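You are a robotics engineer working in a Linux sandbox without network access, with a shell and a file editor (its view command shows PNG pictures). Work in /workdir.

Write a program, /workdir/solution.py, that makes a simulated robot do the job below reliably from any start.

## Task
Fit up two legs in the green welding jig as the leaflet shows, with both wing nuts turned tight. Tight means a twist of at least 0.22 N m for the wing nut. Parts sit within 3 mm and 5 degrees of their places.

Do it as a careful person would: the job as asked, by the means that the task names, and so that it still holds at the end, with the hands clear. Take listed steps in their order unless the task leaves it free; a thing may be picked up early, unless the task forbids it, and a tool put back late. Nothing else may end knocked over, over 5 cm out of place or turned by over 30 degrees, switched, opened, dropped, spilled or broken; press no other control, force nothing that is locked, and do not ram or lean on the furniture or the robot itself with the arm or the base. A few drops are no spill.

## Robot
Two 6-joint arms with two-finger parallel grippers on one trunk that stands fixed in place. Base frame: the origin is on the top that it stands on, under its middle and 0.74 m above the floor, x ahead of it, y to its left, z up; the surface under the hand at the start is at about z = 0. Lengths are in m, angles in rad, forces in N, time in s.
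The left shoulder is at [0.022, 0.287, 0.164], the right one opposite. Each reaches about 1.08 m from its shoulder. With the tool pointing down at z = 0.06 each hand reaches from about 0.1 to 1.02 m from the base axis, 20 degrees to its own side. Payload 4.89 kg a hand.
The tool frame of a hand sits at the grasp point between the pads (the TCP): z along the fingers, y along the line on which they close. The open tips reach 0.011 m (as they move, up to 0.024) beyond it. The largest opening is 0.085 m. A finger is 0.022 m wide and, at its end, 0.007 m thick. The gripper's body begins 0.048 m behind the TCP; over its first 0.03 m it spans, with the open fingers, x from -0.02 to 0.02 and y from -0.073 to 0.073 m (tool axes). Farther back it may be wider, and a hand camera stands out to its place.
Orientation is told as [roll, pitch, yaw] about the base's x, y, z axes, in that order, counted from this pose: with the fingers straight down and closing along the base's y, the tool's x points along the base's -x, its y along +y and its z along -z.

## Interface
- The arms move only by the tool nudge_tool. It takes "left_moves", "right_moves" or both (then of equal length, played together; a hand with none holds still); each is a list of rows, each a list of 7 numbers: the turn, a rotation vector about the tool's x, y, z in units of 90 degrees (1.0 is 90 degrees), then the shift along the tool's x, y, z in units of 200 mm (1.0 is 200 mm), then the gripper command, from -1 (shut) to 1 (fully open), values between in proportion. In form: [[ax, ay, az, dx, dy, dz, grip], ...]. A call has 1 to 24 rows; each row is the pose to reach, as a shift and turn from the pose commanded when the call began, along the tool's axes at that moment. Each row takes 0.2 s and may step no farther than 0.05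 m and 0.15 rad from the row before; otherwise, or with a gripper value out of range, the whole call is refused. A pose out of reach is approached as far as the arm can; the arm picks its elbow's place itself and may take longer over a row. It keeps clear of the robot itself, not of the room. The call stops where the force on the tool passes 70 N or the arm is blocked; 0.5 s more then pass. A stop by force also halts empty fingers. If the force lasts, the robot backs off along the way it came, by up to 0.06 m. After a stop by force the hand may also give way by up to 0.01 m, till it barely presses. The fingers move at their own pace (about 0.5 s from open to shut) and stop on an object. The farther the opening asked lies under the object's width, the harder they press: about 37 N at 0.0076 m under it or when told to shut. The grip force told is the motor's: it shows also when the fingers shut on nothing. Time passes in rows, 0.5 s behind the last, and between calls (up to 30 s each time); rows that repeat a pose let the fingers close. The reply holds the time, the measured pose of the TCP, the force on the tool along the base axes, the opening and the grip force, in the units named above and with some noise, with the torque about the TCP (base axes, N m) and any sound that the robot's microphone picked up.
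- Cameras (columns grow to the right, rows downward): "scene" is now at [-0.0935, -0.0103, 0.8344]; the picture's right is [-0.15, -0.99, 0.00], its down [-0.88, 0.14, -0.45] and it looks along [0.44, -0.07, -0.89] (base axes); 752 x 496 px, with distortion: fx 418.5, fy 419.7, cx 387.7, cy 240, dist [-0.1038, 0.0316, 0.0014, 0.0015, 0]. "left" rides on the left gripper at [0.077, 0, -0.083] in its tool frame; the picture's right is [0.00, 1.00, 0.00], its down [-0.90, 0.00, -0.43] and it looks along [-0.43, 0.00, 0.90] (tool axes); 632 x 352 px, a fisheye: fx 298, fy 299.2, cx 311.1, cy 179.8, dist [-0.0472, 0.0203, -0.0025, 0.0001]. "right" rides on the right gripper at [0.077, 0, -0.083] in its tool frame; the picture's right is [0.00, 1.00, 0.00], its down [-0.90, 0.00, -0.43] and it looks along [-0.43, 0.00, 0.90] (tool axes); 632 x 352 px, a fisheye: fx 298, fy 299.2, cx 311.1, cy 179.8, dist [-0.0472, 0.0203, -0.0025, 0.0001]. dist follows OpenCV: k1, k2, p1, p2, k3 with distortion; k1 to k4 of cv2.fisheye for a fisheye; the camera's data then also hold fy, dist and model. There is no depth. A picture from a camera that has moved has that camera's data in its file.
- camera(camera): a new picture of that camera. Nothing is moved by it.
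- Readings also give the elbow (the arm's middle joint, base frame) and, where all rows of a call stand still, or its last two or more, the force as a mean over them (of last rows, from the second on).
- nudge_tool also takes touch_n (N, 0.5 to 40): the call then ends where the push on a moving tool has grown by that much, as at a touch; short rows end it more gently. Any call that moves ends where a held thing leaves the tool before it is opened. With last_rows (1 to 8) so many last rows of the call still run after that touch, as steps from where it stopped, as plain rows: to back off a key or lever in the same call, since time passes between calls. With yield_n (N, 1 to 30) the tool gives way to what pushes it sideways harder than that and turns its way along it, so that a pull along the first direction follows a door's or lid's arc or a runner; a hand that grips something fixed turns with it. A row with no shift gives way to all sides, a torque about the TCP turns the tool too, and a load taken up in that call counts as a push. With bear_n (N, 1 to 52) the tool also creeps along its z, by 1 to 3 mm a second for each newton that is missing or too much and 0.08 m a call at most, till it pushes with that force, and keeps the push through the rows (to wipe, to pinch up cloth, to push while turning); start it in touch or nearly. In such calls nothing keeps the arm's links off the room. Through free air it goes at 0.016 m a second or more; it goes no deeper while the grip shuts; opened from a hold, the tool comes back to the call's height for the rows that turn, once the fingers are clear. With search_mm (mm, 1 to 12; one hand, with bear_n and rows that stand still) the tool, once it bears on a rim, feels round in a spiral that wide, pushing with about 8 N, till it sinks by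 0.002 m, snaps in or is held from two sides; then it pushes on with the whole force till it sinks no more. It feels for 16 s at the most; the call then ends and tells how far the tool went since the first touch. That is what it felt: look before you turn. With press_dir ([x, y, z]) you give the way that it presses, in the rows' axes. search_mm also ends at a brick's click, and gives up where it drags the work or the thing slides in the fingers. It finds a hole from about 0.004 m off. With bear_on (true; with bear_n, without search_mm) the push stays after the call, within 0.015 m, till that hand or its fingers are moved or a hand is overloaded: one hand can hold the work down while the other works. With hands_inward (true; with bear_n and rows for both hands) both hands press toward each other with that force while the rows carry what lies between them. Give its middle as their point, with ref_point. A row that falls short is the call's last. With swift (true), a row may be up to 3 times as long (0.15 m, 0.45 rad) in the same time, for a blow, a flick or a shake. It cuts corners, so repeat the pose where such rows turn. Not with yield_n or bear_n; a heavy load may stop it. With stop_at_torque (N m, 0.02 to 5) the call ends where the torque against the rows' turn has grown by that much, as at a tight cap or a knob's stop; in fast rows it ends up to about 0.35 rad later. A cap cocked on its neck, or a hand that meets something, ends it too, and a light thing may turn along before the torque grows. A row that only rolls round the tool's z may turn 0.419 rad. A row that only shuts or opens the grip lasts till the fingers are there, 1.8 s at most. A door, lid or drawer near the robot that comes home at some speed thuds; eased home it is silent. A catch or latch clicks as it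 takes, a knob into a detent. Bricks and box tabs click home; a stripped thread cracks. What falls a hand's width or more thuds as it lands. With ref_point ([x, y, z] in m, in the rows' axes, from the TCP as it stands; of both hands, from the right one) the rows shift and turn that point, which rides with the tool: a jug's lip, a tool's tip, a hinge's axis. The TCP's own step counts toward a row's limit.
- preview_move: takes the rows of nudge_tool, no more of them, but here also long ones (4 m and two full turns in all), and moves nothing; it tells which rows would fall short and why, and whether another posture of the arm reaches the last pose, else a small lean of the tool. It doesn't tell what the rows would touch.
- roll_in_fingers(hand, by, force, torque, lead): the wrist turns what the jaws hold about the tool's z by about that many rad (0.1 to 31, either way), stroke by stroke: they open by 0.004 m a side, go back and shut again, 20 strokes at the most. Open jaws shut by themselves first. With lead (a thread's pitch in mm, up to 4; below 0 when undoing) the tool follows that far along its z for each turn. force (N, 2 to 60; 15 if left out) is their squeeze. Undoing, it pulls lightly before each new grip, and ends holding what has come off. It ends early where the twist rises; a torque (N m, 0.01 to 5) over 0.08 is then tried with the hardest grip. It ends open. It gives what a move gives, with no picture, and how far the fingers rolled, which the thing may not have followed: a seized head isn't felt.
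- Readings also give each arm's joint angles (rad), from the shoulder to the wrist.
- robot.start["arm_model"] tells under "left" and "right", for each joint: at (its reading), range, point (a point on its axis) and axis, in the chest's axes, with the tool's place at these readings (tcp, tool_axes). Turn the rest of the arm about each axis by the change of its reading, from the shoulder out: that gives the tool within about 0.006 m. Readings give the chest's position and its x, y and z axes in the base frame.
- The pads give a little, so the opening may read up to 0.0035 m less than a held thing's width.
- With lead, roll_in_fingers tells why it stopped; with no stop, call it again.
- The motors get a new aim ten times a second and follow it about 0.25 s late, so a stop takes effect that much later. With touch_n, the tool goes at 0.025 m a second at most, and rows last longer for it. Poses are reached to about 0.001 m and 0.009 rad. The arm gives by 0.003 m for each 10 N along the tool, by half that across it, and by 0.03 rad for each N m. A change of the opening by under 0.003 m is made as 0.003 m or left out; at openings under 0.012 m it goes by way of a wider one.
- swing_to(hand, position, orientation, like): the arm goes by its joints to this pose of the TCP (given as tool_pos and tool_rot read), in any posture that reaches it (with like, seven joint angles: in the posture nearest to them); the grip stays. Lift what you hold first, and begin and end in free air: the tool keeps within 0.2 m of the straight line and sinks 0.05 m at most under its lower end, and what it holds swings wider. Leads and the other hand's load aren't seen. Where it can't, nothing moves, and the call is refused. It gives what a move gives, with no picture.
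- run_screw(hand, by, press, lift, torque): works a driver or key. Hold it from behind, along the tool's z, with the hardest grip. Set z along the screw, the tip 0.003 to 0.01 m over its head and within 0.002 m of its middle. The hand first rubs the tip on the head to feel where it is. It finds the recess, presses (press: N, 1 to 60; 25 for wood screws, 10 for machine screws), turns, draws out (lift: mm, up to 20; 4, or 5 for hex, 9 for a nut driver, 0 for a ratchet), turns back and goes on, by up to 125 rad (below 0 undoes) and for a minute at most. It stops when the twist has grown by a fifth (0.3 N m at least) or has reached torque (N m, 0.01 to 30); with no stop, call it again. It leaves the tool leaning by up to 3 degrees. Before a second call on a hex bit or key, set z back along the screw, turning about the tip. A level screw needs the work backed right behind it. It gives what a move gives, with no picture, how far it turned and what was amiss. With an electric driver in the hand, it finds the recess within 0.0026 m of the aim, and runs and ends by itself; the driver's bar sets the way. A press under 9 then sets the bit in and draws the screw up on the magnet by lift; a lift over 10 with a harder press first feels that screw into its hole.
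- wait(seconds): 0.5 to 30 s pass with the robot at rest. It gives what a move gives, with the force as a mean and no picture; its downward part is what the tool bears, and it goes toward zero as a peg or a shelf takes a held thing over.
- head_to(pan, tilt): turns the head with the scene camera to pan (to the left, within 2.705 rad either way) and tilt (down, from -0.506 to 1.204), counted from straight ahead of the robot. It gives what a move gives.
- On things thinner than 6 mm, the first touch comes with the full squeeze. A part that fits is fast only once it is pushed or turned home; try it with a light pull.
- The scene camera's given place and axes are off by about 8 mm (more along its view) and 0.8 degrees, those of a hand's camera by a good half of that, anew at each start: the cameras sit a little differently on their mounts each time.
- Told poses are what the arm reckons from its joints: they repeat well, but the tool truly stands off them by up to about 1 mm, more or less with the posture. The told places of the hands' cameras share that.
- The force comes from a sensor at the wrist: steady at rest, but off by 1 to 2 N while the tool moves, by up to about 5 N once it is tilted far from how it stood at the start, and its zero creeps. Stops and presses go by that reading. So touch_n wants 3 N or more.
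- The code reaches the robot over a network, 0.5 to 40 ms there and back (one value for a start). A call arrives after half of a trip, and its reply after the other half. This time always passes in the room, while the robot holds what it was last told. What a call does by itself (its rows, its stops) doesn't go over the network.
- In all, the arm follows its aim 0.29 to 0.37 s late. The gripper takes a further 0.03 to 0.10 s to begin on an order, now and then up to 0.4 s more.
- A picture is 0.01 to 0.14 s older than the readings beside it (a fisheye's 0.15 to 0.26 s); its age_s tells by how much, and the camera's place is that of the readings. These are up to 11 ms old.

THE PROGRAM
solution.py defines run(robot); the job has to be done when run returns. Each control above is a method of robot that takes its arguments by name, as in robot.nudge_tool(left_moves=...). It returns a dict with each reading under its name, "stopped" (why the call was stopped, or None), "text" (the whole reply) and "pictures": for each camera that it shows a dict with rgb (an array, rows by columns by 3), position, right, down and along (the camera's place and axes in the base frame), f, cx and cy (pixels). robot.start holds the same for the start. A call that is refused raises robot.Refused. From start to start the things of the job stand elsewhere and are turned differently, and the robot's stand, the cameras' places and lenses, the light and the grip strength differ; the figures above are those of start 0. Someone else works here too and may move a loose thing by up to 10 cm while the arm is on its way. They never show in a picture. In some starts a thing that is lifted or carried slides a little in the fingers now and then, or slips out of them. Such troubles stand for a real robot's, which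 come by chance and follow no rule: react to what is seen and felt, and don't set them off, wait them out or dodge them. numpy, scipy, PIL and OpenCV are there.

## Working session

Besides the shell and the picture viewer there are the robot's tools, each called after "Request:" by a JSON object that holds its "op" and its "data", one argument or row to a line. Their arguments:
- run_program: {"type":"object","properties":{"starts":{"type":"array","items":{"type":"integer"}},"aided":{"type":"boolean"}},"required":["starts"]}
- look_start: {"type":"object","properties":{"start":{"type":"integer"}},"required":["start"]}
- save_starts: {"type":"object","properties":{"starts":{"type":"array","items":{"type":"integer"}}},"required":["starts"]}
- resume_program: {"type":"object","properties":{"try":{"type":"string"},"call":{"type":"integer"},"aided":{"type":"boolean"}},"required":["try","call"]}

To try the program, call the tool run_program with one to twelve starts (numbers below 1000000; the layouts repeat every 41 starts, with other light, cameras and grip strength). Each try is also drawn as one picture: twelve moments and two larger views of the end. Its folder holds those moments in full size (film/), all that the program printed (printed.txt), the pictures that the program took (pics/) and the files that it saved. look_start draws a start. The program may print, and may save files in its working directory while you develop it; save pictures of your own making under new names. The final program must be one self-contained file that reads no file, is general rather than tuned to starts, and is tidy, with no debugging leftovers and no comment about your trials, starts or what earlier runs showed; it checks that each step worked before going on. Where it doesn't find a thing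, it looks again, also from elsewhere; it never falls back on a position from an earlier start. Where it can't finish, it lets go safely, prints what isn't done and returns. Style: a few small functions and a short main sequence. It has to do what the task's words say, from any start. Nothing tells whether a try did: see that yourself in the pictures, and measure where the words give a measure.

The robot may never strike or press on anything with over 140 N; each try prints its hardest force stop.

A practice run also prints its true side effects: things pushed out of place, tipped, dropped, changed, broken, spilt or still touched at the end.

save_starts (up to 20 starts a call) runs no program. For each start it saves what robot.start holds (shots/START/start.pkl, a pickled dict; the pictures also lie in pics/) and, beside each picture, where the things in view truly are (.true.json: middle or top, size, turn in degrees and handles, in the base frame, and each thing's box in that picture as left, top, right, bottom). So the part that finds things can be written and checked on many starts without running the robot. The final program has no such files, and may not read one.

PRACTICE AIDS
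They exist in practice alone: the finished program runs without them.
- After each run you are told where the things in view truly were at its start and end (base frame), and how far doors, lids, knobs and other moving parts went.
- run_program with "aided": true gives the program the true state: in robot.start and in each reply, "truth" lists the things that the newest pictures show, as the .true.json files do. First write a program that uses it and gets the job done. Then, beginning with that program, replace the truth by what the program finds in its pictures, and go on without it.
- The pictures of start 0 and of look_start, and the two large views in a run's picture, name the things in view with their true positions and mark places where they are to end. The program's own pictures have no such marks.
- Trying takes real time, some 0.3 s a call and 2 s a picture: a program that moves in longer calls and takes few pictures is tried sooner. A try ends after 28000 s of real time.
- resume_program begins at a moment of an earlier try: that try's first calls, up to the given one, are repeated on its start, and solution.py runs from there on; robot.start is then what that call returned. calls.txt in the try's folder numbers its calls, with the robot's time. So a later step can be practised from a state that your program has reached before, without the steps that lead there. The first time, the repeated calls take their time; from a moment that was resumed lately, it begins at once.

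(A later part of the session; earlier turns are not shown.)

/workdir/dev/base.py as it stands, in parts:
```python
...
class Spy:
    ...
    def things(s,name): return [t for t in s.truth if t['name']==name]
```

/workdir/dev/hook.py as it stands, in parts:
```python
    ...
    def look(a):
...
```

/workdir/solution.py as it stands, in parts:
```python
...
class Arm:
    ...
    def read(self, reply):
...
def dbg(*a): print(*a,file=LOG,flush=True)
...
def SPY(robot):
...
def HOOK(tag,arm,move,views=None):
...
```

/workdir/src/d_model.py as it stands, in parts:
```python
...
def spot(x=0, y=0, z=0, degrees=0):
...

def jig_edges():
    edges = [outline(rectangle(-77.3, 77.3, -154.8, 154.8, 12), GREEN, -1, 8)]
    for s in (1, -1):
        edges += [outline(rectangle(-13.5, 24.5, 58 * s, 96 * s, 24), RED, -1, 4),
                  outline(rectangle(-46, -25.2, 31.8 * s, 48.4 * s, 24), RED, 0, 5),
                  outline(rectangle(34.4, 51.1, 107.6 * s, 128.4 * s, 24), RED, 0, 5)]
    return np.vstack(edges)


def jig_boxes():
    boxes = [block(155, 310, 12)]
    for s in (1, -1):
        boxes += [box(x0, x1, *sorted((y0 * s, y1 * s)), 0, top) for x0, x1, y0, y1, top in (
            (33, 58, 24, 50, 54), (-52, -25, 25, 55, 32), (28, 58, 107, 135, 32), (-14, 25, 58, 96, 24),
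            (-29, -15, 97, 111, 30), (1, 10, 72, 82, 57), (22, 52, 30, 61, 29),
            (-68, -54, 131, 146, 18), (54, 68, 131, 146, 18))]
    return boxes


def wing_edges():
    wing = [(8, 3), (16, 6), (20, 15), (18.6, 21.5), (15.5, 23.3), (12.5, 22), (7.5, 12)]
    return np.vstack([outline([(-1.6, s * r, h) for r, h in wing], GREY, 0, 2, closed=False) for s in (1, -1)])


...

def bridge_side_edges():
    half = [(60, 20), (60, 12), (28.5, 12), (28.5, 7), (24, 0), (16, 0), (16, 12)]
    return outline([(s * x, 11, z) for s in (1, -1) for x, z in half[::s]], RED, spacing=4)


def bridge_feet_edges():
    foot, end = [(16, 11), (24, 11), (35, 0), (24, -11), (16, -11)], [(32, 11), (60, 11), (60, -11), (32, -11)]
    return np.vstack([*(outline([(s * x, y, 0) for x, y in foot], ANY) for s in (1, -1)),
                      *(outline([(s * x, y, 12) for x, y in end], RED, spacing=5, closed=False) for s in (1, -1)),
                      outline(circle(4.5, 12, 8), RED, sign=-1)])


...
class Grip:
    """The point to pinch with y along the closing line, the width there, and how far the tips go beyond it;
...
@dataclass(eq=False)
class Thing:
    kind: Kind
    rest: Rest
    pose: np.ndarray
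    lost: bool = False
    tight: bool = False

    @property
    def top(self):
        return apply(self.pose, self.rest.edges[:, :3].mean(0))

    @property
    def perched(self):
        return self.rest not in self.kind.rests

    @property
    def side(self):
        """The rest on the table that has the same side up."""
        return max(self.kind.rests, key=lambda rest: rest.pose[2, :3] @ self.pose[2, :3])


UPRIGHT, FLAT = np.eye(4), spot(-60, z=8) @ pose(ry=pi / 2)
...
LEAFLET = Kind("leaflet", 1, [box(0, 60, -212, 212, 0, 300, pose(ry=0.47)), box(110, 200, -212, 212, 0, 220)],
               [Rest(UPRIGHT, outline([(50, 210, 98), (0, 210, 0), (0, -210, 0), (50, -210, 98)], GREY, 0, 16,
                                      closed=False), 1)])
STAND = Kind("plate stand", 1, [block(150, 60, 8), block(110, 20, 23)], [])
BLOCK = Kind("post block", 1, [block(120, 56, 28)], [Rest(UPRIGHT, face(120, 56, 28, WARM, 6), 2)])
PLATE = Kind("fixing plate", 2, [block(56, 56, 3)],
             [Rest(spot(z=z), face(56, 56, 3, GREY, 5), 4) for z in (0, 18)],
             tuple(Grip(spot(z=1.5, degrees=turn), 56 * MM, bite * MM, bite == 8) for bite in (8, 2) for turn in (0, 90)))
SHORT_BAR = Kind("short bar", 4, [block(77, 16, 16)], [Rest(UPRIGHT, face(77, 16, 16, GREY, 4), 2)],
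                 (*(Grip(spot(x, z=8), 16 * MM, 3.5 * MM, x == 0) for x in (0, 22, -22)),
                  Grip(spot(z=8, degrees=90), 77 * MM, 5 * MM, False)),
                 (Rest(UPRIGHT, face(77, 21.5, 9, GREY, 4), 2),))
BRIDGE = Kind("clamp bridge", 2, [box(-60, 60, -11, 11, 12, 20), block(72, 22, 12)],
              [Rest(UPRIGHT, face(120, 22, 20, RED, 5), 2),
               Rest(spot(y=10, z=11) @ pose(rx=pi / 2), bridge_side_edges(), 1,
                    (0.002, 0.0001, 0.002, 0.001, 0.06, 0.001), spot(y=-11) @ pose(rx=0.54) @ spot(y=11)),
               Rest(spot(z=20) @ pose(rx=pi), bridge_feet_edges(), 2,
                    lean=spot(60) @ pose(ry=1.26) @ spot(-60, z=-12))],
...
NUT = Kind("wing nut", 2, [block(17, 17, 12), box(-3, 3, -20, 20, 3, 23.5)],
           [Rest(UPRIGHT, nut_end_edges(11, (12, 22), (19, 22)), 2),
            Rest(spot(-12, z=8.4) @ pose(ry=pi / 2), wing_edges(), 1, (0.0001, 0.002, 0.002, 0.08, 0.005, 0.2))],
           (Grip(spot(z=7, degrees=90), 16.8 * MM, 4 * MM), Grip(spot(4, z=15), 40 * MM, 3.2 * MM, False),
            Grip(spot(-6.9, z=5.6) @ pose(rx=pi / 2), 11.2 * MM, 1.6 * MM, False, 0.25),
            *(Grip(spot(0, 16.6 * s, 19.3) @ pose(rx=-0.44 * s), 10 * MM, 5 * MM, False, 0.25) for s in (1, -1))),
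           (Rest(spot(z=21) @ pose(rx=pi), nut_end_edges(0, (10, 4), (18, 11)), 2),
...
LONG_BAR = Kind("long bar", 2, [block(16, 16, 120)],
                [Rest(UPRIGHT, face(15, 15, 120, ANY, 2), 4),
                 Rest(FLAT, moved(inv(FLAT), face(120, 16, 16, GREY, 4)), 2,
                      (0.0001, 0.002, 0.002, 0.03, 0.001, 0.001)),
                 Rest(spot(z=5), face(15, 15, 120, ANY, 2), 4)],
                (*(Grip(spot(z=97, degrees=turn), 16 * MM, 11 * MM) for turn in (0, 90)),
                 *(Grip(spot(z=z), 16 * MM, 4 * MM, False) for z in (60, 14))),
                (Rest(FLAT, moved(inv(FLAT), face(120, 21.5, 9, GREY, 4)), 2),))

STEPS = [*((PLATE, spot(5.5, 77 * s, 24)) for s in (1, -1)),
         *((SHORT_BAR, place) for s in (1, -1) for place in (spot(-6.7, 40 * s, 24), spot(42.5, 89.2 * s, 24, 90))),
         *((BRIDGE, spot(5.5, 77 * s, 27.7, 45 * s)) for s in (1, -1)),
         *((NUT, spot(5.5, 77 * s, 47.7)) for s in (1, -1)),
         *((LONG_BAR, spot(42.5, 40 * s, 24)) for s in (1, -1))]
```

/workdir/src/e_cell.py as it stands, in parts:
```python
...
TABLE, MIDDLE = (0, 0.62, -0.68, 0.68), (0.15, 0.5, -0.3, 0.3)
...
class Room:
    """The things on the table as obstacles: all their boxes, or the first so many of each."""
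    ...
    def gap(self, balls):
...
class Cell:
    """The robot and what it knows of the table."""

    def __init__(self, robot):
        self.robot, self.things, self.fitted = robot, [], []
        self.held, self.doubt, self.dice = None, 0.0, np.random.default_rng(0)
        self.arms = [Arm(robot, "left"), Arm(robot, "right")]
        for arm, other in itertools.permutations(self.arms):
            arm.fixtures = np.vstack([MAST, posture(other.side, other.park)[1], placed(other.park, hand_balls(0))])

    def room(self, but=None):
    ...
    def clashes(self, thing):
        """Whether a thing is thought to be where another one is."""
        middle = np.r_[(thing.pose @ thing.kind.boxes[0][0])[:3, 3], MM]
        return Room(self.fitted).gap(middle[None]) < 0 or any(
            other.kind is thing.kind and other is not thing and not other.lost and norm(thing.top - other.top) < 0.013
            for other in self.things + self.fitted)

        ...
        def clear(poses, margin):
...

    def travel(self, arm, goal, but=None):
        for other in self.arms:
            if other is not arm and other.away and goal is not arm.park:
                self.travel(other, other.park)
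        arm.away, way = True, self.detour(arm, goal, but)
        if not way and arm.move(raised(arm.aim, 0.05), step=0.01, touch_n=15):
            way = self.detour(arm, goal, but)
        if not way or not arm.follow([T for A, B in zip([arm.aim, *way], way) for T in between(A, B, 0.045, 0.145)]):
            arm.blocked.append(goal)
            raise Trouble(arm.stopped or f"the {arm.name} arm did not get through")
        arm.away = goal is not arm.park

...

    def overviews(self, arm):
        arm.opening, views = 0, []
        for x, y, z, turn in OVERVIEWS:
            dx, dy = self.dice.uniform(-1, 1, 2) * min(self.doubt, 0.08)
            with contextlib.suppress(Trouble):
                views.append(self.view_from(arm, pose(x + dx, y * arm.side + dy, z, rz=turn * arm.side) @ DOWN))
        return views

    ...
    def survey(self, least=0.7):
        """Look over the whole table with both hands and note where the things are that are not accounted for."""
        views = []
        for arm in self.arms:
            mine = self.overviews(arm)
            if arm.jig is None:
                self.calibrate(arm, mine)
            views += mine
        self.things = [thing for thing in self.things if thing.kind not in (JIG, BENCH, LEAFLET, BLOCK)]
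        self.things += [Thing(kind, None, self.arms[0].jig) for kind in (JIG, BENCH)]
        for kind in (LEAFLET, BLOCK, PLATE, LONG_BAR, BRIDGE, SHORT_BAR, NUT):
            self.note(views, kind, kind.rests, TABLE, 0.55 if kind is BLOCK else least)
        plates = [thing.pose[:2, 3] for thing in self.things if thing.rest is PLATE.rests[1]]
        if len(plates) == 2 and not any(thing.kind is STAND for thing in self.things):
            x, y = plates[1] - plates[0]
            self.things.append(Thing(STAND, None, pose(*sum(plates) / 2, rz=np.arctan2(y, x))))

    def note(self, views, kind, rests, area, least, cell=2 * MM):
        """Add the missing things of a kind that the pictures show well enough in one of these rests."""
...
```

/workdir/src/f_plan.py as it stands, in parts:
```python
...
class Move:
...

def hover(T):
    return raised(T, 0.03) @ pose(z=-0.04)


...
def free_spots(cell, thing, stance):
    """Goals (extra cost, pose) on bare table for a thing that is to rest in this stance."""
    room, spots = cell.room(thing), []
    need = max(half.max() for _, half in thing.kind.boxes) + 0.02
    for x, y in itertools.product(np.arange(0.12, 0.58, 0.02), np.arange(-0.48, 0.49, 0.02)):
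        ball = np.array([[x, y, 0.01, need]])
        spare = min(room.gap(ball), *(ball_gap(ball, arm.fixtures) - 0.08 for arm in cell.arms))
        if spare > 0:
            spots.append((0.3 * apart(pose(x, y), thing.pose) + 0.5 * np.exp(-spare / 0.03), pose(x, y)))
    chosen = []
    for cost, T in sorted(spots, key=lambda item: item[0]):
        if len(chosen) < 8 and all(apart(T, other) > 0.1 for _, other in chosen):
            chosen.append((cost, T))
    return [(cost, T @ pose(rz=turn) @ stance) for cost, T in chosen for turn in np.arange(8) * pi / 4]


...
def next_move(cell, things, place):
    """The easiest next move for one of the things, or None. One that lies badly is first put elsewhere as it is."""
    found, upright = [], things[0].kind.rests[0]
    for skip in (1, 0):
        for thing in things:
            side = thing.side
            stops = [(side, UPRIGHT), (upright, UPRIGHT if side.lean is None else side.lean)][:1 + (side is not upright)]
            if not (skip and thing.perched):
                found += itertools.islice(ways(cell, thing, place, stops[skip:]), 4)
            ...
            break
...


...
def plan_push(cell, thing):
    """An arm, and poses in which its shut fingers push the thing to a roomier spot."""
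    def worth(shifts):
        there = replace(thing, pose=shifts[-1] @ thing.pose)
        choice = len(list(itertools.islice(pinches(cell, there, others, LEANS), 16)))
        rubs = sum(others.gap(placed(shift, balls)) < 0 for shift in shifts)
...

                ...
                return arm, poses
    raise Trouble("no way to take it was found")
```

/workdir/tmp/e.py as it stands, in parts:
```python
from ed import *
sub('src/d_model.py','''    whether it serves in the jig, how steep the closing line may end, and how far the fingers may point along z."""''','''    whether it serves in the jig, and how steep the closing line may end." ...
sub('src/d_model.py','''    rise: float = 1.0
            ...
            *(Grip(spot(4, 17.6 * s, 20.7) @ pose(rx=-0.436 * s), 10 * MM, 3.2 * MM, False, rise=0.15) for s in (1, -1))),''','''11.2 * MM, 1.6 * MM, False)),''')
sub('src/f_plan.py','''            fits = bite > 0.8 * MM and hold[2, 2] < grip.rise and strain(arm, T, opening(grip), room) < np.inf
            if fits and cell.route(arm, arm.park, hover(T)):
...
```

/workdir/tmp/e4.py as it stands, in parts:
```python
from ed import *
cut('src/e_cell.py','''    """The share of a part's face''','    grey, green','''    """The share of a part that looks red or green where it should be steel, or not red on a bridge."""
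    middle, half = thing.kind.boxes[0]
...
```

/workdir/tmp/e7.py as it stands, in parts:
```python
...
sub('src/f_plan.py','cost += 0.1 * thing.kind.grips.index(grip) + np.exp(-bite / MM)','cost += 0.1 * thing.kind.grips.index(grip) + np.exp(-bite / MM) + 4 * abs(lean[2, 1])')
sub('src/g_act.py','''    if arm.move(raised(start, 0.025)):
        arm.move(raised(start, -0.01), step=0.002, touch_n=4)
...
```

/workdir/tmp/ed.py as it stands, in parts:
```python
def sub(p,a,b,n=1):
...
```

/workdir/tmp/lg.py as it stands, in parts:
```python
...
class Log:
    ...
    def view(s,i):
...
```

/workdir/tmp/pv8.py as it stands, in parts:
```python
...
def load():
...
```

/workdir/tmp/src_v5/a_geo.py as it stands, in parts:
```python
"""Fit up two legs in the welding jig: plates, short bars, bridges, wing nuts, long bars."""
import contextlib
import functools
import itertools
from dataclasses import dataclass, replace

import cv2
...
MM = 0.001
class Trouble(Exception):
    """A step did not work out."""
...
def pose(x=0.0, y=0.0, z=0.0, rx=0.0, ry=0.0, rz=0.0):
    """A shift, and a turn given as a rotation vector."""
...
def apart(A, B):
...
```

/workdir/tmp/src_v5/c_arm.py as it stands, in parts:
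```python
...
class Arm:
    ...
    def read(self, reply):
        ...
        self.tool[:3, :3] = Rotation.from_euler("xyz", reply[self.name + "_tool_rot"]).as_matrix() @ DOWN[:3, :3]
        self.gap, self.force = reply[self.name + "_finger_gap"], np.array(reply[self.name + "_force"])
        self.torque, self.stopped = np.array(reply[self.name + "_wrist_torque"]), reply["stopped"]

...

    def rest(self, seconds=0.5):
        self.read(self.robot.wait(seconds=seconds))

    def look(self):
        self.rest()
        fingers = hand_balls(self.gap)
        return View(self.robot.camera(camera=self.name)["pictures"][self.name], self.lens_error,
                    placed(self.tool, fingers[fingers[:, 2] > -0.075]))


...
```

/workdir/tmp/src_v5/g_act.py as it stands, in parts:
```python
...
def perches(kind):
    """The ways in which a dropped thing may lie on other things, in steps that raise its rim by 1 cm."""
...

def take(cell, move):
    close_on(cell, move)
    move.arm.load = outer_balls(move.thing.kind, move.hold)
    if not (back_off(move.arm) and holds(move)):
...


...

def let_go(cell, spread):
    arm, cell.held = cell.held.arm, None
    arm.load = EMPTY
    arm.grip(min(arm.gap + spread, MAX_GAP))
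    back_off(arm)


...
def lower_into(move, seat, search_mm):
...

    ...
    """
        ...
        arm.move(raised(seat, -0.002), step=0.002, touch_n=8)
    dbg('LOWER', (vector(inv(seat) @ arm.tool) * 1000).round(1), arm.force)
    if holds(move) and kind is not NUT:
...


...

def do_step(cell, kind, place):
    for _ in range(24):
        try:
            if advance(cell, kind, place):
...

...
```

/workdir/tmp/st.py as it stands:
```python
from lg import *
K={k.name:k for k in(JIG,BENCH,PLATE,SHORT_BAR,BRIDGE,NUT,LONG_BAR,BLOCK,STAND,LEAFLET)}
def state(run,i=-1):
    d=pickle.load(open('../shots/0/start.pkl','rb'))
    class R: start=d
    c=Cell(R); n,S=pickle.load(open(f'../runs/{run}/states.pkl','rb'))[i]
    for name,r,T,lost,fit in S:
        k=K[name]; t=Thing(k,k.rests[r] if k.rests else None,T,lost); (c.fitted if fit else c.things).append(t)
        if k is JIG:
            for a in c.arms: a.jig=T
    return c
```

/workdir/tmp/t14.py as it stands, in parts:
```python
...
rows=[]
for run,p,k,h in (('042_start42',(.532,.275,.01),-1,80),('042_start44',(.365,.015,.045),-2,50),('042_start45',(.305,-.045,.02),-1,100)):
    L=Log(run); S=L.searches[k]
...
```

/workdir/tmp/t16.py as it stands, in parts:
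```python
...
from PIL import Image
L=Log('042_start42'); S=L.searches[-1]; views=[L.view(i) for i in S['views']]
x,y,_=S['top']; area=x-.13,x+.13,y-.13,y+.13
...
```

```bash
cd /workdir/tmp && python3 - <<'E'
from ed import *
sub('src/e_cell.py','''        for kind in (LEAFLET, BLOCK, PLATE, LONG_BAR, BRIDGE, SHORT_BAR, NUT):
            self.note(views, kind, kind.rests, TABLE, 0.55 if kind is BLOCK else least)
''','''        x, y = self.arms[0].jig[:2, 3]
        self.note(views, LEAFLET, LEAFLET.rests, (x + 0.08, x + 0.35, y - 0.25, y + 0.25), 0.55)
        for kind in (BLOCK, PLATE, LONG_BAR, BRIDGE, SHORT_BAR, NUT):
            self.note(views, kind, kind.rests, TABLE, 0.55 if kind is BLOCK else least)
''')
sub('src/e_cell.py','''        return Room(self.fitted).gap(middle[None]) < 0 or any(''',
'''        holders = [other for other in self.things if other.kind in (STAND, BLOCK) and thing.kind is not PLATE]
        return Room(self.fitted + holders).gap(middle[None]) < 0 or any(''')
sub('src/f_plan.py','''    raise Trouble("no way to take it was found")''','''    thing.lost = True
    raise Trouble("no way to take it was found")''')
sub('src/d_model.py','for z in (60, 14))','for z in (60, 14, 106))')
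sub('src/f_plan.py','''    room, spots = cell.room(thing), []''','''    room, jig, spots = cell.room(thing), cell.arms[0].jig, []''')
sub('src/f_plan.py','''            spots.append((0.3 * apart(pose(x, y), thing.pose) + 0.5 * np.exp(-spare / 0.03), pose(x, y)))''',
'''            T = pose(x, y)
            spots.append((0.3 * apart(T, thing.pose) + 0.3 * apart(T, jig) + 0.5 * np.exp(-spare / 0.025), T))''')
E
cat plan.py; grep -n "yaw\|centre" ../shots/0/pics/000_scene.true.json | head -3; python3 - <<'E'
import json,glob,numpy as np
R=[]
for s in range(41):
    T=json.load(open(glob.glob(f'/workdir/shots/{s}/pics/*scene.true.json')[0]))
    T=T if isinstance(T,list) else T.get('things')
    R+=[(s,*t['centre'][:2]) for t in T if t['name']=='leaflet']
print(np.array(R)[:,1:].min(0),np.array(R)[:,1:].max(0),len(R))
E
```

```text
from lg import *
import time,json
K={k.name:k for k in(PLATE,SHORT_BAR,BRIDGE,NUT,LONG_BAR,BLOCK,STAND,LEAFLET)}
def world(s,sign=1):
    d=pickle.load(open(f'../shots/{s}/start.pkl','rb'))
    class R: start=d
    c=Cell(R)
    m=Overhead([View(d['pictures']['scene'])],(.2,.5,-.2,.2),4*MM).detect(JIG.rests[0].edges[::2],np.radians([0]))[0][1]
    J=pose(round((m[0,3]+.012)/.05)*.05-.012,round(m[1,3]/.05)*.05)
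    for a in c.arms: a.jig=J
    c.things=[Thing(JIG,None,J),Thing(BENCH,None,J)]
    seen={}
    for cam in ['scene','left','right']:
        for t in json.load(open(f'../shots/{s}/pics/000_{cam}.true.json'))['things']: seen[(t['name'],tuple(t['centre']))]=t
    for t in seen.values():
        k=K[t['name']]; a=np.radians(t['yaw']); r=k.rests[{PLATE:1,NUT:1,LONG_BAR:2}.get(k,0)] if k.rests else None
        if k in(SHORT_BAR,LEAFLET): a+=pi/2
        if k is NUT: a+=pi/2*sign
        T=pose(*t['centre'][:2],rz=a)
        if k is LEAFLET: T=T@pose(-.095)
        c.things.append(Thing(k,r,T@(r.pose if r else np.eye(4))))
    return c
def play(c,kind,place,th):
    txt=''
    for k in range(6):
        try: m=next_move(c,th,c.arms[0].jig@place) or clearing_move(c,th,c.arms[0].jig@place); done=not m.result
        except AttributeError: return txt+"FAIL"+str([t.pose[:2,3].round(2) for t in th])
        if m.thing.kind is not kind: txt+='[clear]'; m.thing.pose,m.thing.rest=m.result.pose,m.result.rest; continue
        if not done or m.cost>1: txt+=f"<{m.arm.name[0]}g{kind.grips.index(m.grip)} {np.degrees(np.arccos(min(1,-(m.thing.pose@m.hold)[2,2]))):.0f} c{m.cost:.1f}>"
        else: txt+=m.arm.name[0]
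        a=m.arm; a.opening=opening(m.grip); a.aim=a.park; up=hover(m.thing.pose@m.hold)
        try: vantage(c,a,m.thing.top,up,up)
        except Trouble: txt+='NOVANT'
        a.load=outer_balls(kind,m.hold); a.opening=0
        end=hover(m.goal@m.hold) if m.result else raised(m.goal@m.hold,.067-m.goal[2,3])
        if not c.route(a,up,end,a.load,m.thing): txt+='NOROUTE'
        a.load=EMPTY; th=[m.thing]
        if done: m.thing.pose=m.goal; c.things.remove(m.thing); c.fitted.append(m.thing); return txt
        m.thing.pose,m.thing.rest=m.result.pose,m.result.rest
    return txt+'LOOP'
if __name__=='__main__':
  drop=sys.argv[1]=='d'; rng=np.random.default_rng(1)
  for s in map(int,sys.argv[2:]):
    c=world(s); o=[]; t0=time.time()
    for kind,place in STEPS:
        th=[t for t in c.things if t.kind is kind]
        if not th: o.append('-'); continue
        if drop and kind in(BRIDGE,LONG_BAR,PLATE):
            t=th[0]; t.rest=kind.rests[len(th) if kind is BRIDGE else int(kind is LONG_BAR)]; th=[t]
            while True:
                t.pose=pose(rng.uniform(.15,.55),rng.uniform(-.45,.45),rz=rng.uniform(0,7))@t.rest.pose
                if c.room(t).gap(placed(t.pose,outer_balls(kind,np.eye(4))))>0: break
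        o.append(play(c,kind,place,th))
    print(s,*o,round(time.time()-t0),flush=True)
1:{"time_s": 0.0, "things": [{"name": "fixing plate", "centre": [0.36, 0.259, 0.02], "size": [0.056, 0.056, 0.003], "yaw": -79.0, "tilt": 0, "foot_top_z": [0.018, 0.021], "box": [224, 228, 254, 258]}, {"name": "short bar", "centre": [0.2, 0.333, 0.008], "size": [0.016, 0.016, 0.077], "yaw": -90.0, "tilt": 90, "foot_top_z": [0.0, 0.016], "box": [199, 300, 212, 340]}, {"name": "short bar", "centre": [0.177, 0.247, 0.008], "size": [0.016, 0.016, 0.077], "yaw": -101.0, "tilt": 90, "foot_top_z": [0.0, 0.016], "box": [239, 305, 256, 344]}, {"name": "long bar", "centre": [0.406, -0.319, 0.065], "size": [0.016, 0.016, 0.12], "yaw": -93.0, "tilt": 0, "foot_top_z": [0.005, 0.125], "box": [485, 158, 504, 191]}, {"name": "clamp bridge", "centre": [0.327, -0.48, 0.01], "size": [0.12, 0.022, 0.02], "yaw": -82.0, "tilt": 0, "foot_top_z": [0.0, 0.02], "box": [539, 210, 547, 219]}, {"name": "fixing plate", "centre": [0.376, 0.17, 0.02], "size": [0.056, 0.056, 0.003], "yaw": -79.0, "tilt": 0, "foot_top_z": [0.018, 0.021], "box": [264, 216, 294, 245]}, {"name": "short bar", "centre": [0.165, 0.107, 0.008], "size": [0.016, 0.016, 0.077], "yaw": -90.0, "tilt": 90, "foot_top_z": [0.0, 0.016], "box": [309, 301, 322, 340]}, {"name": "short bar", "centre": [0.192, 0.17, 0.008], "size": [0.016, 0.016, 0.077], "yaw": -99.0, "tilt": 90, "foot_top_z": [0.0, 0.016], "box": [277, 292, 291, 331]}, {"name": "long bar", "centre": [0.403, -0.379, 0.065], "size": [0.016, 0.016, 0.12], "yaw": -93.0, "tilt": 0, "foot_top_z": [0.005, 0.125], "box": [511, 156, 531, 189]}, {"name": "clamp bridge", "centre": [0.249, -0.355, 0.01], "size": [0.12, 0.022, 0.02], "yaw": -88.0, "tilt": 0, "foot_top_z": [0.0, 0.02], "box": [496, 240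, 535, 257]}, {"name": "wing nut", "centre": [0.389, -0.219, 0.008], "size": [0.04, 0.017, 0.024], "yaw": 11.0, "tilt": 90, "foot_top_z": [-0.004, 0.021], "box": [442, 195, 456, 211]}, {"name": "wing nut", "centre": [0.482, -0.387, 0.009], "size": [0.04, 0.017, 0.024], "yaw": 44.0, "tilt": 90, "foot_top_z": [0.0, 0.017], "box": [500, 155, 515, 168]}, {"name": "leaflet", "centre": [0.59, 0.072, 0.133], "size": [0.42, 0.193, 0.265], "yaw": -103.0, "tilt": 0, "foot_top_z": [0.0, 0.265], "box": [198, 46, 404, 190]}, {"name": "plate stand", "centre": [0.368, 0.215, 0.012], "size": [0.15, 0.06, 0.023], "yaw": -79.0, "tilt": 0, "foot_top_z": [0.0, 0.023], "box": [230, 218, 297, 263]}, {"name": "post block", "centre": [0.404, -0.349, 0.014], "size": [0.12, 0.056, 0.028], "yaw": -93.0, "tilt": 0, "foot_top_z": [0.0, 0.028], "box": [473, 175, 530, 205]}]}
[ 0.531 -0.156] [0.663 0.259] 41
```

```bash
cd /workdir/tmp && cat > t17.py <<'E'
from t7 import *
import time
for run,kind in (('042_start42',SHORT_BAR),('042_start45',LONG_BAR)):
    c=state(run,0 if kind is SHORT_BAR else -1); L=Log(run); S=L.searches[-1]; views=[L.view(i) for i in S['views']]
    t=min([t for t in c.things if t.kind is kind],key=lambda t:norm(t.top-S['top'])); t.lost=True
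    x,y,_=S['top']; area=x-.13,x+.13,y-.13,y+.13
    c.note(views,kind,kind.rests,area,.75,1.5*MM); c.note(views,kind,perches(kind),area,.6)
    t=c.things[-1]; print(t.kind.name,t.top,t.perched); t0=time.time()
    m=next_move(c,[t],c.arms[0].jig@STEPS[3 if kind is SHORT_BAR else 11][1])
    print(m and (m.arm.name,m.cost,kind.grips.index(m.grip),(t.pose@m.hold)[:3,2],m.goal[:3,3]),time.time()-t0)
E
OMP_NUM_THREADS=1 python3 t17.py; (OMP_NUM_THREADS=1 nohup python3 plan.py n $(seq 0 2 40) > pa.txt 2>&1 &) ; (OMP_NUM_THREADS=1 nohup python3 plan.py n $(seq 1 2 39) > pb.txt 2>&1 &)
```

```text
short bar [0.5316 0.275  0.0184] True
('left', np.float64(0.9293563015125105), 1, array([ 0.1077, -0.4884, -0.8659]), array([0.56, 0.4 , 0.  ])) 1.3557510375976562
long bar [ 0.3046 -0.0456  0.0281] True
('right', np.float64(3.031443786636536), 4, array([ 0.2572, -0.0688, -0.9639]), array([ 0.6024, -0.3576,  0.008 ])) 12.928090810775757
```

```bash
cd /workdir && cat > release.sh <<'E'
#!/bin/bash
# final program: sources without the development hooks
cd /workdir; cat src/*.py | grep -v '^ *dbg(\|^ *HOOK(\|SPY(robot)' > solution.py; python3 -m py_compile solution.py && wc -l solution.py
E
chmod +x release.sh && ./release.sh && cat > tmp/lint.py <<'E'
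import ast,collections,re,builtins
s=open('/workdir/solution.py').read(); T=ast.parse(s)
for i,l in enumerate(s.split('\n'),1):
    if len(l)>120: print('long',i,len(l),l.strip()[:60])
W=collections.Counter(re.findall(r'\w+',s))
for n in ast.walk(T):
    if isinstance(n,(ast.FunctionDef,ast.ClassDef)):
        if W[n.name]<2 and n.name!='run': print('unused',n.name)
        if isinstance(n,ast.FunctionDef):
            st={x.id for x in ast.walk(n) if isinstance(x,ast.Name) and isinstance(x.ctx,ast.Store)}|{a.arg for a in n.args.args}
            ld={x.id for x in ast.walk(n) if isinstance(x,ast.Name) and isinstance(x.ctx,ast.Load)}
            if st-ld-{'_','self'}: print('local',n.name,st-ld-{'_'})
            if n.end_lineno-n.lineno>22: print('big',n.name,n.end_lineno-n.lineno)
    if isinstance(n,ast.Attribute) and isinstance(n.ctx,ast.Store) and W[n.attr]<2: print('attr',n.attr)
for n in T.body:
    if isinstance(n,ast.Assign):
        for x in ast.walk(n):
            if isinstance(x,ast.Name) and isinstance(x.ctx,ast.Store) and W[x.id]<2: print('const',x.id)
    if isinstance(n,(ast.Import,ast.ImportFrom)):
        for a in n.names:
            if W[a.asname or a.name]<2: print('import',a.name)
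print('no docstring:',[n.name for n in ast.walk(T) if isinstance(n,ast.FunctionDef) and not ast.get_docstring(n) and n.end_lineno-n.lineno>3])
E
python3 tmp/lint.py
```

```text
1214 solution.py
long 526 122 tuple(Grip(spot(z=1.5, degrees=turn), 56 * MM, bite * MM, bi
long 884 121 stops = [(side, UPRIGHT), (upright, UPRIGHT if side.lean is 
big plan_push 23
attr force
no docstring: ['jig_edges', 'jig_boxes', 'bridge_feet_edges', 'take', 'let_go', 'do_step', 'run', '__init__', '__init__', 'read', 'look', '__init__', 'travel', 'overviews', 'worth']
```

```bash
cd /workdir/tmp && python3 - <<'E'
from ed import *
import re
sub('src/a_geo.py','''"""Fit up two legs in the welding jig: plates, short bars, bridges, wing nuts, long bars."""''',
'''"""Fit up two legs in the welding jig: plates, short bars, bridges, wing nuts, long bars.

The hand cameras find the jig and the parts by laying outlines on the edges in their pictures. For each part, a grasp
is chosen that has room both at the part and in the jig; where there is none, the part makes a stop on the table.
It is lowered in by feel and then looked at. What has slipped or been moved is searched for and taken again.
"""''')
s=open('../src/g_act.py').read(); s=s.replace(', arm.force','') ; open('../src/g_act.py','w').write(s)
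sub('src/c_arm.py','''        self.gap, self.force = reply[self.name + "_finger_gap"], np.array(reply[self.name + "_force"])
        self.torque, self.stopped = np.array(reply[self.name + "_wrist_torque"]), reply["stopped"]''',
'''        self.gap, self.torque = reply[self.name + "_finger_gap"], reply[self.name + "_wrist_torque"]
        self.stopped = reply["stopped"]''')
sub('src/c_arm.py','''    def look(self):
        self.rest()
''','''    def look(self):
        """A picture from the hand's camera once the arm is still, with the fingers left out."""
        self.read(self.robot.wait(seconds=0.5))
''')
sub('src/c_arm.py','''    def rest(self, seconds=0.5):
        self.read(self.robot.wait(seconds=seconds))

''','')
sub('src/d_model.py','''def jig_edges():
''','''def jig_edges():
    """The green board, and on each side the copper pad and the floors of the two pockets."""
''')
sub('src/d_model.py','''def jig_boxes():
''','''def jig_boxes():
    """The board, and on each side the post's holder, pockets, pad, stop, stud, ribs and corner bolts."""
''')
sub('src/d_model.py','''def wing_edges():
''','''def wing_edges():
    """The two wings of a nut that lies on its side."""
''')
sub('src/d_model.py','''def bridge_feet_edges():
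''','''def bridge_feet_edges():
    """A bridge that lies on its back."""
''')
sub('src/d_model.py','''def bridge_side_edges():
''','''def bridge_side_edges():
    """A bridge that lies on its side."""
''')
sub('src/d_model.py','''class Thing:
''','''class Thing:
    """One thing, and how it is thought to lie."""
''')
sub('src/d_model.py','''             tuple(Grip(spot(z=1.5, degrees=turn), 56 * MM, bite * MM, bite == 8) for bite in (8, 2) for turn in (0, 90)))''',
'''             tuple(Grip(spot(z=1.5, degrees=turn), 56 * MM, bite * MM, bite == 8)
                   for bite in (8, 2) for turn in (0, 90)))''')
sub('src/d_model.py','''           (Grip(spot(z=7, degrees=90), 16.8 * MM, 4 * MM), Grip(spot(4, z=15), 40 * MM, 3.2 * MM, False),
            Grip(spot(-6.9, z=5.6) @ pose(rx=pi / 2), 11.2 * MM, 1.6 * MM, False, 0.25),
            *(Grip(spot(0, 16.6 * s, 19.3) @ pose(rx=-0.44 * s), 10 * MM, 5 * MM, False, 0.25) for s in (1, -1))),''',
'''           (Grip(spot(z=7, degrees=90), 16.8 * MM, 4 * MM),  # across the hub
            Grip(spot(4, z=15), 40 * MM, 3.2 * MM, False),  # over both wings
            Grip(spot(-6.9, z=5.6) @ pose(rx=pi / 2), 11.2 * MM, 1.6 * MM, False, 0.25),  # along the hub
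            *(Grip(spot(0, 16.6 * s, 19.3) @ pose(rx=-0.44 * s), 10 * MM, 5 * MM, False, 0.25)  # across one wing
              for s in (1, -1))),''')
sub('src/d_model.py','''STEPS = [''','''# The leaflet's steps, with each part's place in the jig's frame.
STEPS = [''')
sub('src/e_cell.py','''    def travel(self, arm, goal, but=None):
''','''    def travel(self, arm, goal, but=None):
        """Take an arm to a pose, with the other one parked; `but` is the thing that it carries."""
''')
sub('src/e_cell.py','''    def overviews(self, arm):
''','''    def overviews(self, arm):
        """Pictures of this arm's half of the table; after mishaps, from somewhat other places."""
''')
sub('src/e_cell.py','''    """The robot and what it knows of the table."""''','''    """The robot and what it knows of the table. Its `doubt` grows with each mishap and makes it vary its choices."""''')
sub('src/f_plan.py','''            stops = [(side, UPRIGHT), (upright, UPRIGHT if side.lean is None else side.lean)][:1 + (side is not upright)]
''','''            stops = [(side, UPRIGHT)]
            if side is not upright:
                stops.append((upright, UPRIGHT if side.lean is None else side.lean))
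''')
sub('src/f_plan.py','''    def worth(shifts):
''','''    def worth(shifts):
        """More for many grasps at the end of the push, less for a long one and for things in its way."""
''')
sub('src/f_plan.py','''def hover(T):
''','''def hover(T):
    """The pose from which a grasp at T is approached."""
''')
sub('src/g_act.py','''def take(cell, move):
''','''def take(cell, move):
    """Grasp the thing and lift it clear."""
''')
sub('src/g_act.py','''def let_go(cell, spread):
''','''def let_go(cell, spread):
    """Open the fingers by so much and draw them out."""
''')
sub('src/g_act.py','''def do_step(cell, kind, place):
''','''def do_step(cell, kind, place):
    """Keep at one part, through mishaps, until it is seen in its place; False if that doesn't come about."""
''')
E
cd .. && ./release.sh && python3 tmp/lint.py; grep -n "\.rest(" solution.py dev/hook.py dev/base.py; cat tmp/pa.txt tmp/pb.txt | cut -c1-260
```

```text
1236 solution.py
big plan_push 24
no docstring: ['run', '__init__', '__init__', 'read', '__init__']
```

```bash
sleep 560; cd /workdir; cat tmp/pa.txt tmp/pb.txt | cut -c1-260
```

```text
0 l l l l <lg0 30 c0.9>l <lg1 35 c1.0>l <rg0 15 c0.7>r <rg2 30 c1.0>r <rg1 0 c1.8><rg1 55 c1.3>r <rg2 15 c2.8><rg1 55 c1.3>r r r 92
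2 l l <lg0 15 c0.6>l <lg0 15 c0.6>l <lg0 15 c0.7>l <lg1 30 c1.0>l r <rg4 15 c2.0>r <rg1 55 c1.3>r <rg1 15 c1.5><rg1 55 c1.1>r r r 85
4 l l l <lg0 15 c0.6>l <lg1 15 c0.7>l <lg0 30 c0.9>l r <rg0 15 c0.6>r <rg1 55 c1.2>r - r r 35
6 l l r <lg0 15 c0.7>l <lg1 30 c1.0>l <lg1 45 c1.4>l l r <rg1 0 c1.6><rg1 55 c1.2>r <rg1 0 c1.8><rg1 55 c1.2>r r r 130
8 l l l l r <lg0 15 c0.7>l l <rg0 30 c0.7>r <rg1 55 c1.2>r <rg1 0 c1.4><rg1 55 c1.1>r r r 45
10 l l l l l <lg3 35 c1.3>l <rg0 15 c0.8>r <rg3 35 c1.3>r <rg1 55 c1.3>r <rg1 15 c1.8><rg1 55 c1.2>r r r 42
12 l l l <lg1 15 c0.8>l <lg1 35 c1.1>l <lg1 35 c1.3>l l r <rg1 15 c1.8><rg1 55 c1.3>l <rg1 15 c2.7><rg1 55 c1.2>r l r 82
14 l r l l <lg1 15 c0.7>l <lg1 30 c1.1>l r r <rg1 55 c1.3>r <rg1 55 c1.2>r r r 18
16 l l <lg0 15 c0.5>l <lg0 30 c0.7>l <lg1 15 c0.9>l <lg3 35 c1.2>l r <rg0 30 c0.8>r <rg1 55 c1.2>r <rg1 35 c2.0><rg1 55 c1.1>r r r 59
1 l l <lg0 15 c0.6>l <lg3 0 c0.8>l <lg3 30 c1.2>l - <rg0 15 c0.6>r <rg1 15 c0.6>r <rg1 55 c1.4>r <rg2 30 c2.0><rg1 55 c1.1>r r r 49
3 l r l l l <lg3 35 c1.3>l l <rg3 45 c1.3>r <rg1 0 c1.6><rg1 55 c1.2>r <rg1 0 c1.8><rg1 55 c1.2>r r r 96
5 l l r <lg0 15 c0.6>l <rg0 15 c0.6>r <lg3 15 c1.0>l <rg0 15 c0.5>r <rg2 34 c2.1>r <rg1 30 c2.0><rg1 55 c1.1>r <rg2 30 c2.0><rg1 55 c1.1>r r r 118
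7 l l <lg0 15 c0.5>l <lg1 30 c0.8>l <lg3 30 c1.0>l <lg1 55 c1.9>l l <rg0 15 c0.6>r <rg1 15 c1.8><rg1 55 c1.2>r <rg2 35 c2.8><rg1 55 c1.1>r r r 72
9 l r r l l <lg0 15 c0.6>r l <rg0 15 c0.5>r <rg3 0 c1.6><rg1 55 c1.1>r - r r 37
11 l l <lg0 15 c0.6>l <lg0 15 c0.6>l <lg0 15 c0.6>l <lg1 55 c1.8>l l r <rg1 15 c1.7><rg1 55 c1.2>r <rg1 0 c1.7><rg1 55 c1.2>r r r 102
13 l l l <lg0 15 c0.6>l <lg3 15 c0.9>l <lg3 35 c1.3>l l l <rg1 45 c1.8>r <rg3 15 c1.9><rg1 55 c1.1>r r r 64
15 l l l l r <lg0 15 c0.6>l l <rg1 30 c0.8>r <rg1 0 c1.5><rg1 55 c1.1>r <rg1 55 c1.6>r r r 56
```

```bash
cd /workdir; grep "FAIL\|NOROUTE\|NOVANT\|LOOP" tmp/p[ab].txt; tail -n 3 tmp/pa.txt tmp/pb.txt; ps aux | grep plan.py | head; wc -l solution.py
```

```text
==> tmp/pa.txt <==
12 l l l <lg1 15 c0.8>l <lg1 35 c1.1>l <lg1 35 c1.3>l l r <rg1 15 c1.8><rg1 55 c1.3>l <rg1 15 c2.7><rg1 55 c1.2>r l r 82
14 l r l l <lg1 15 c0.7>l <lg1 30 c1.1>l r r <rg1 55 c1.3>r <rg1 55 c1.2>r r r 18
16 l l <lg0 15 c0.5>l <lg0 30 c0.7>l <lg1 15 c0.9>l <lg3 35 c1.2>l r <rg0 30 c0.8>r <rg1 55 c1.2>r <rg1 35 c2.0><rg1 55 c1.1>r r r 59

==> tmp/pb.txt <==
13 l l l <lg0 15 c0.6>l <lg3 15 c0.9>l <lg3 35 c1.3>l l l <rg1 45 c1.8>r <rg3 15 c1.9><rg1 55 c1.1>r r r 64
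15 l l l l r <lg0 15 c0.6>l l <rg1 30 c0.8>r <rg1 0 c1.5><rg1 55 c1.1>r <rg1 55 c1.6>r r r 56
17 l l l l <lg1 15 c0.7>l <lg1 35 c1.2>l l l <rg1 55 c1.1>r <rg1 35 c2.0><rg1 55 c1.1>r r r 27
agent     5681  0.0  0.0   4320  2664 ?        S    09:58   0:00 grep plan.py
1236 solution.py
```

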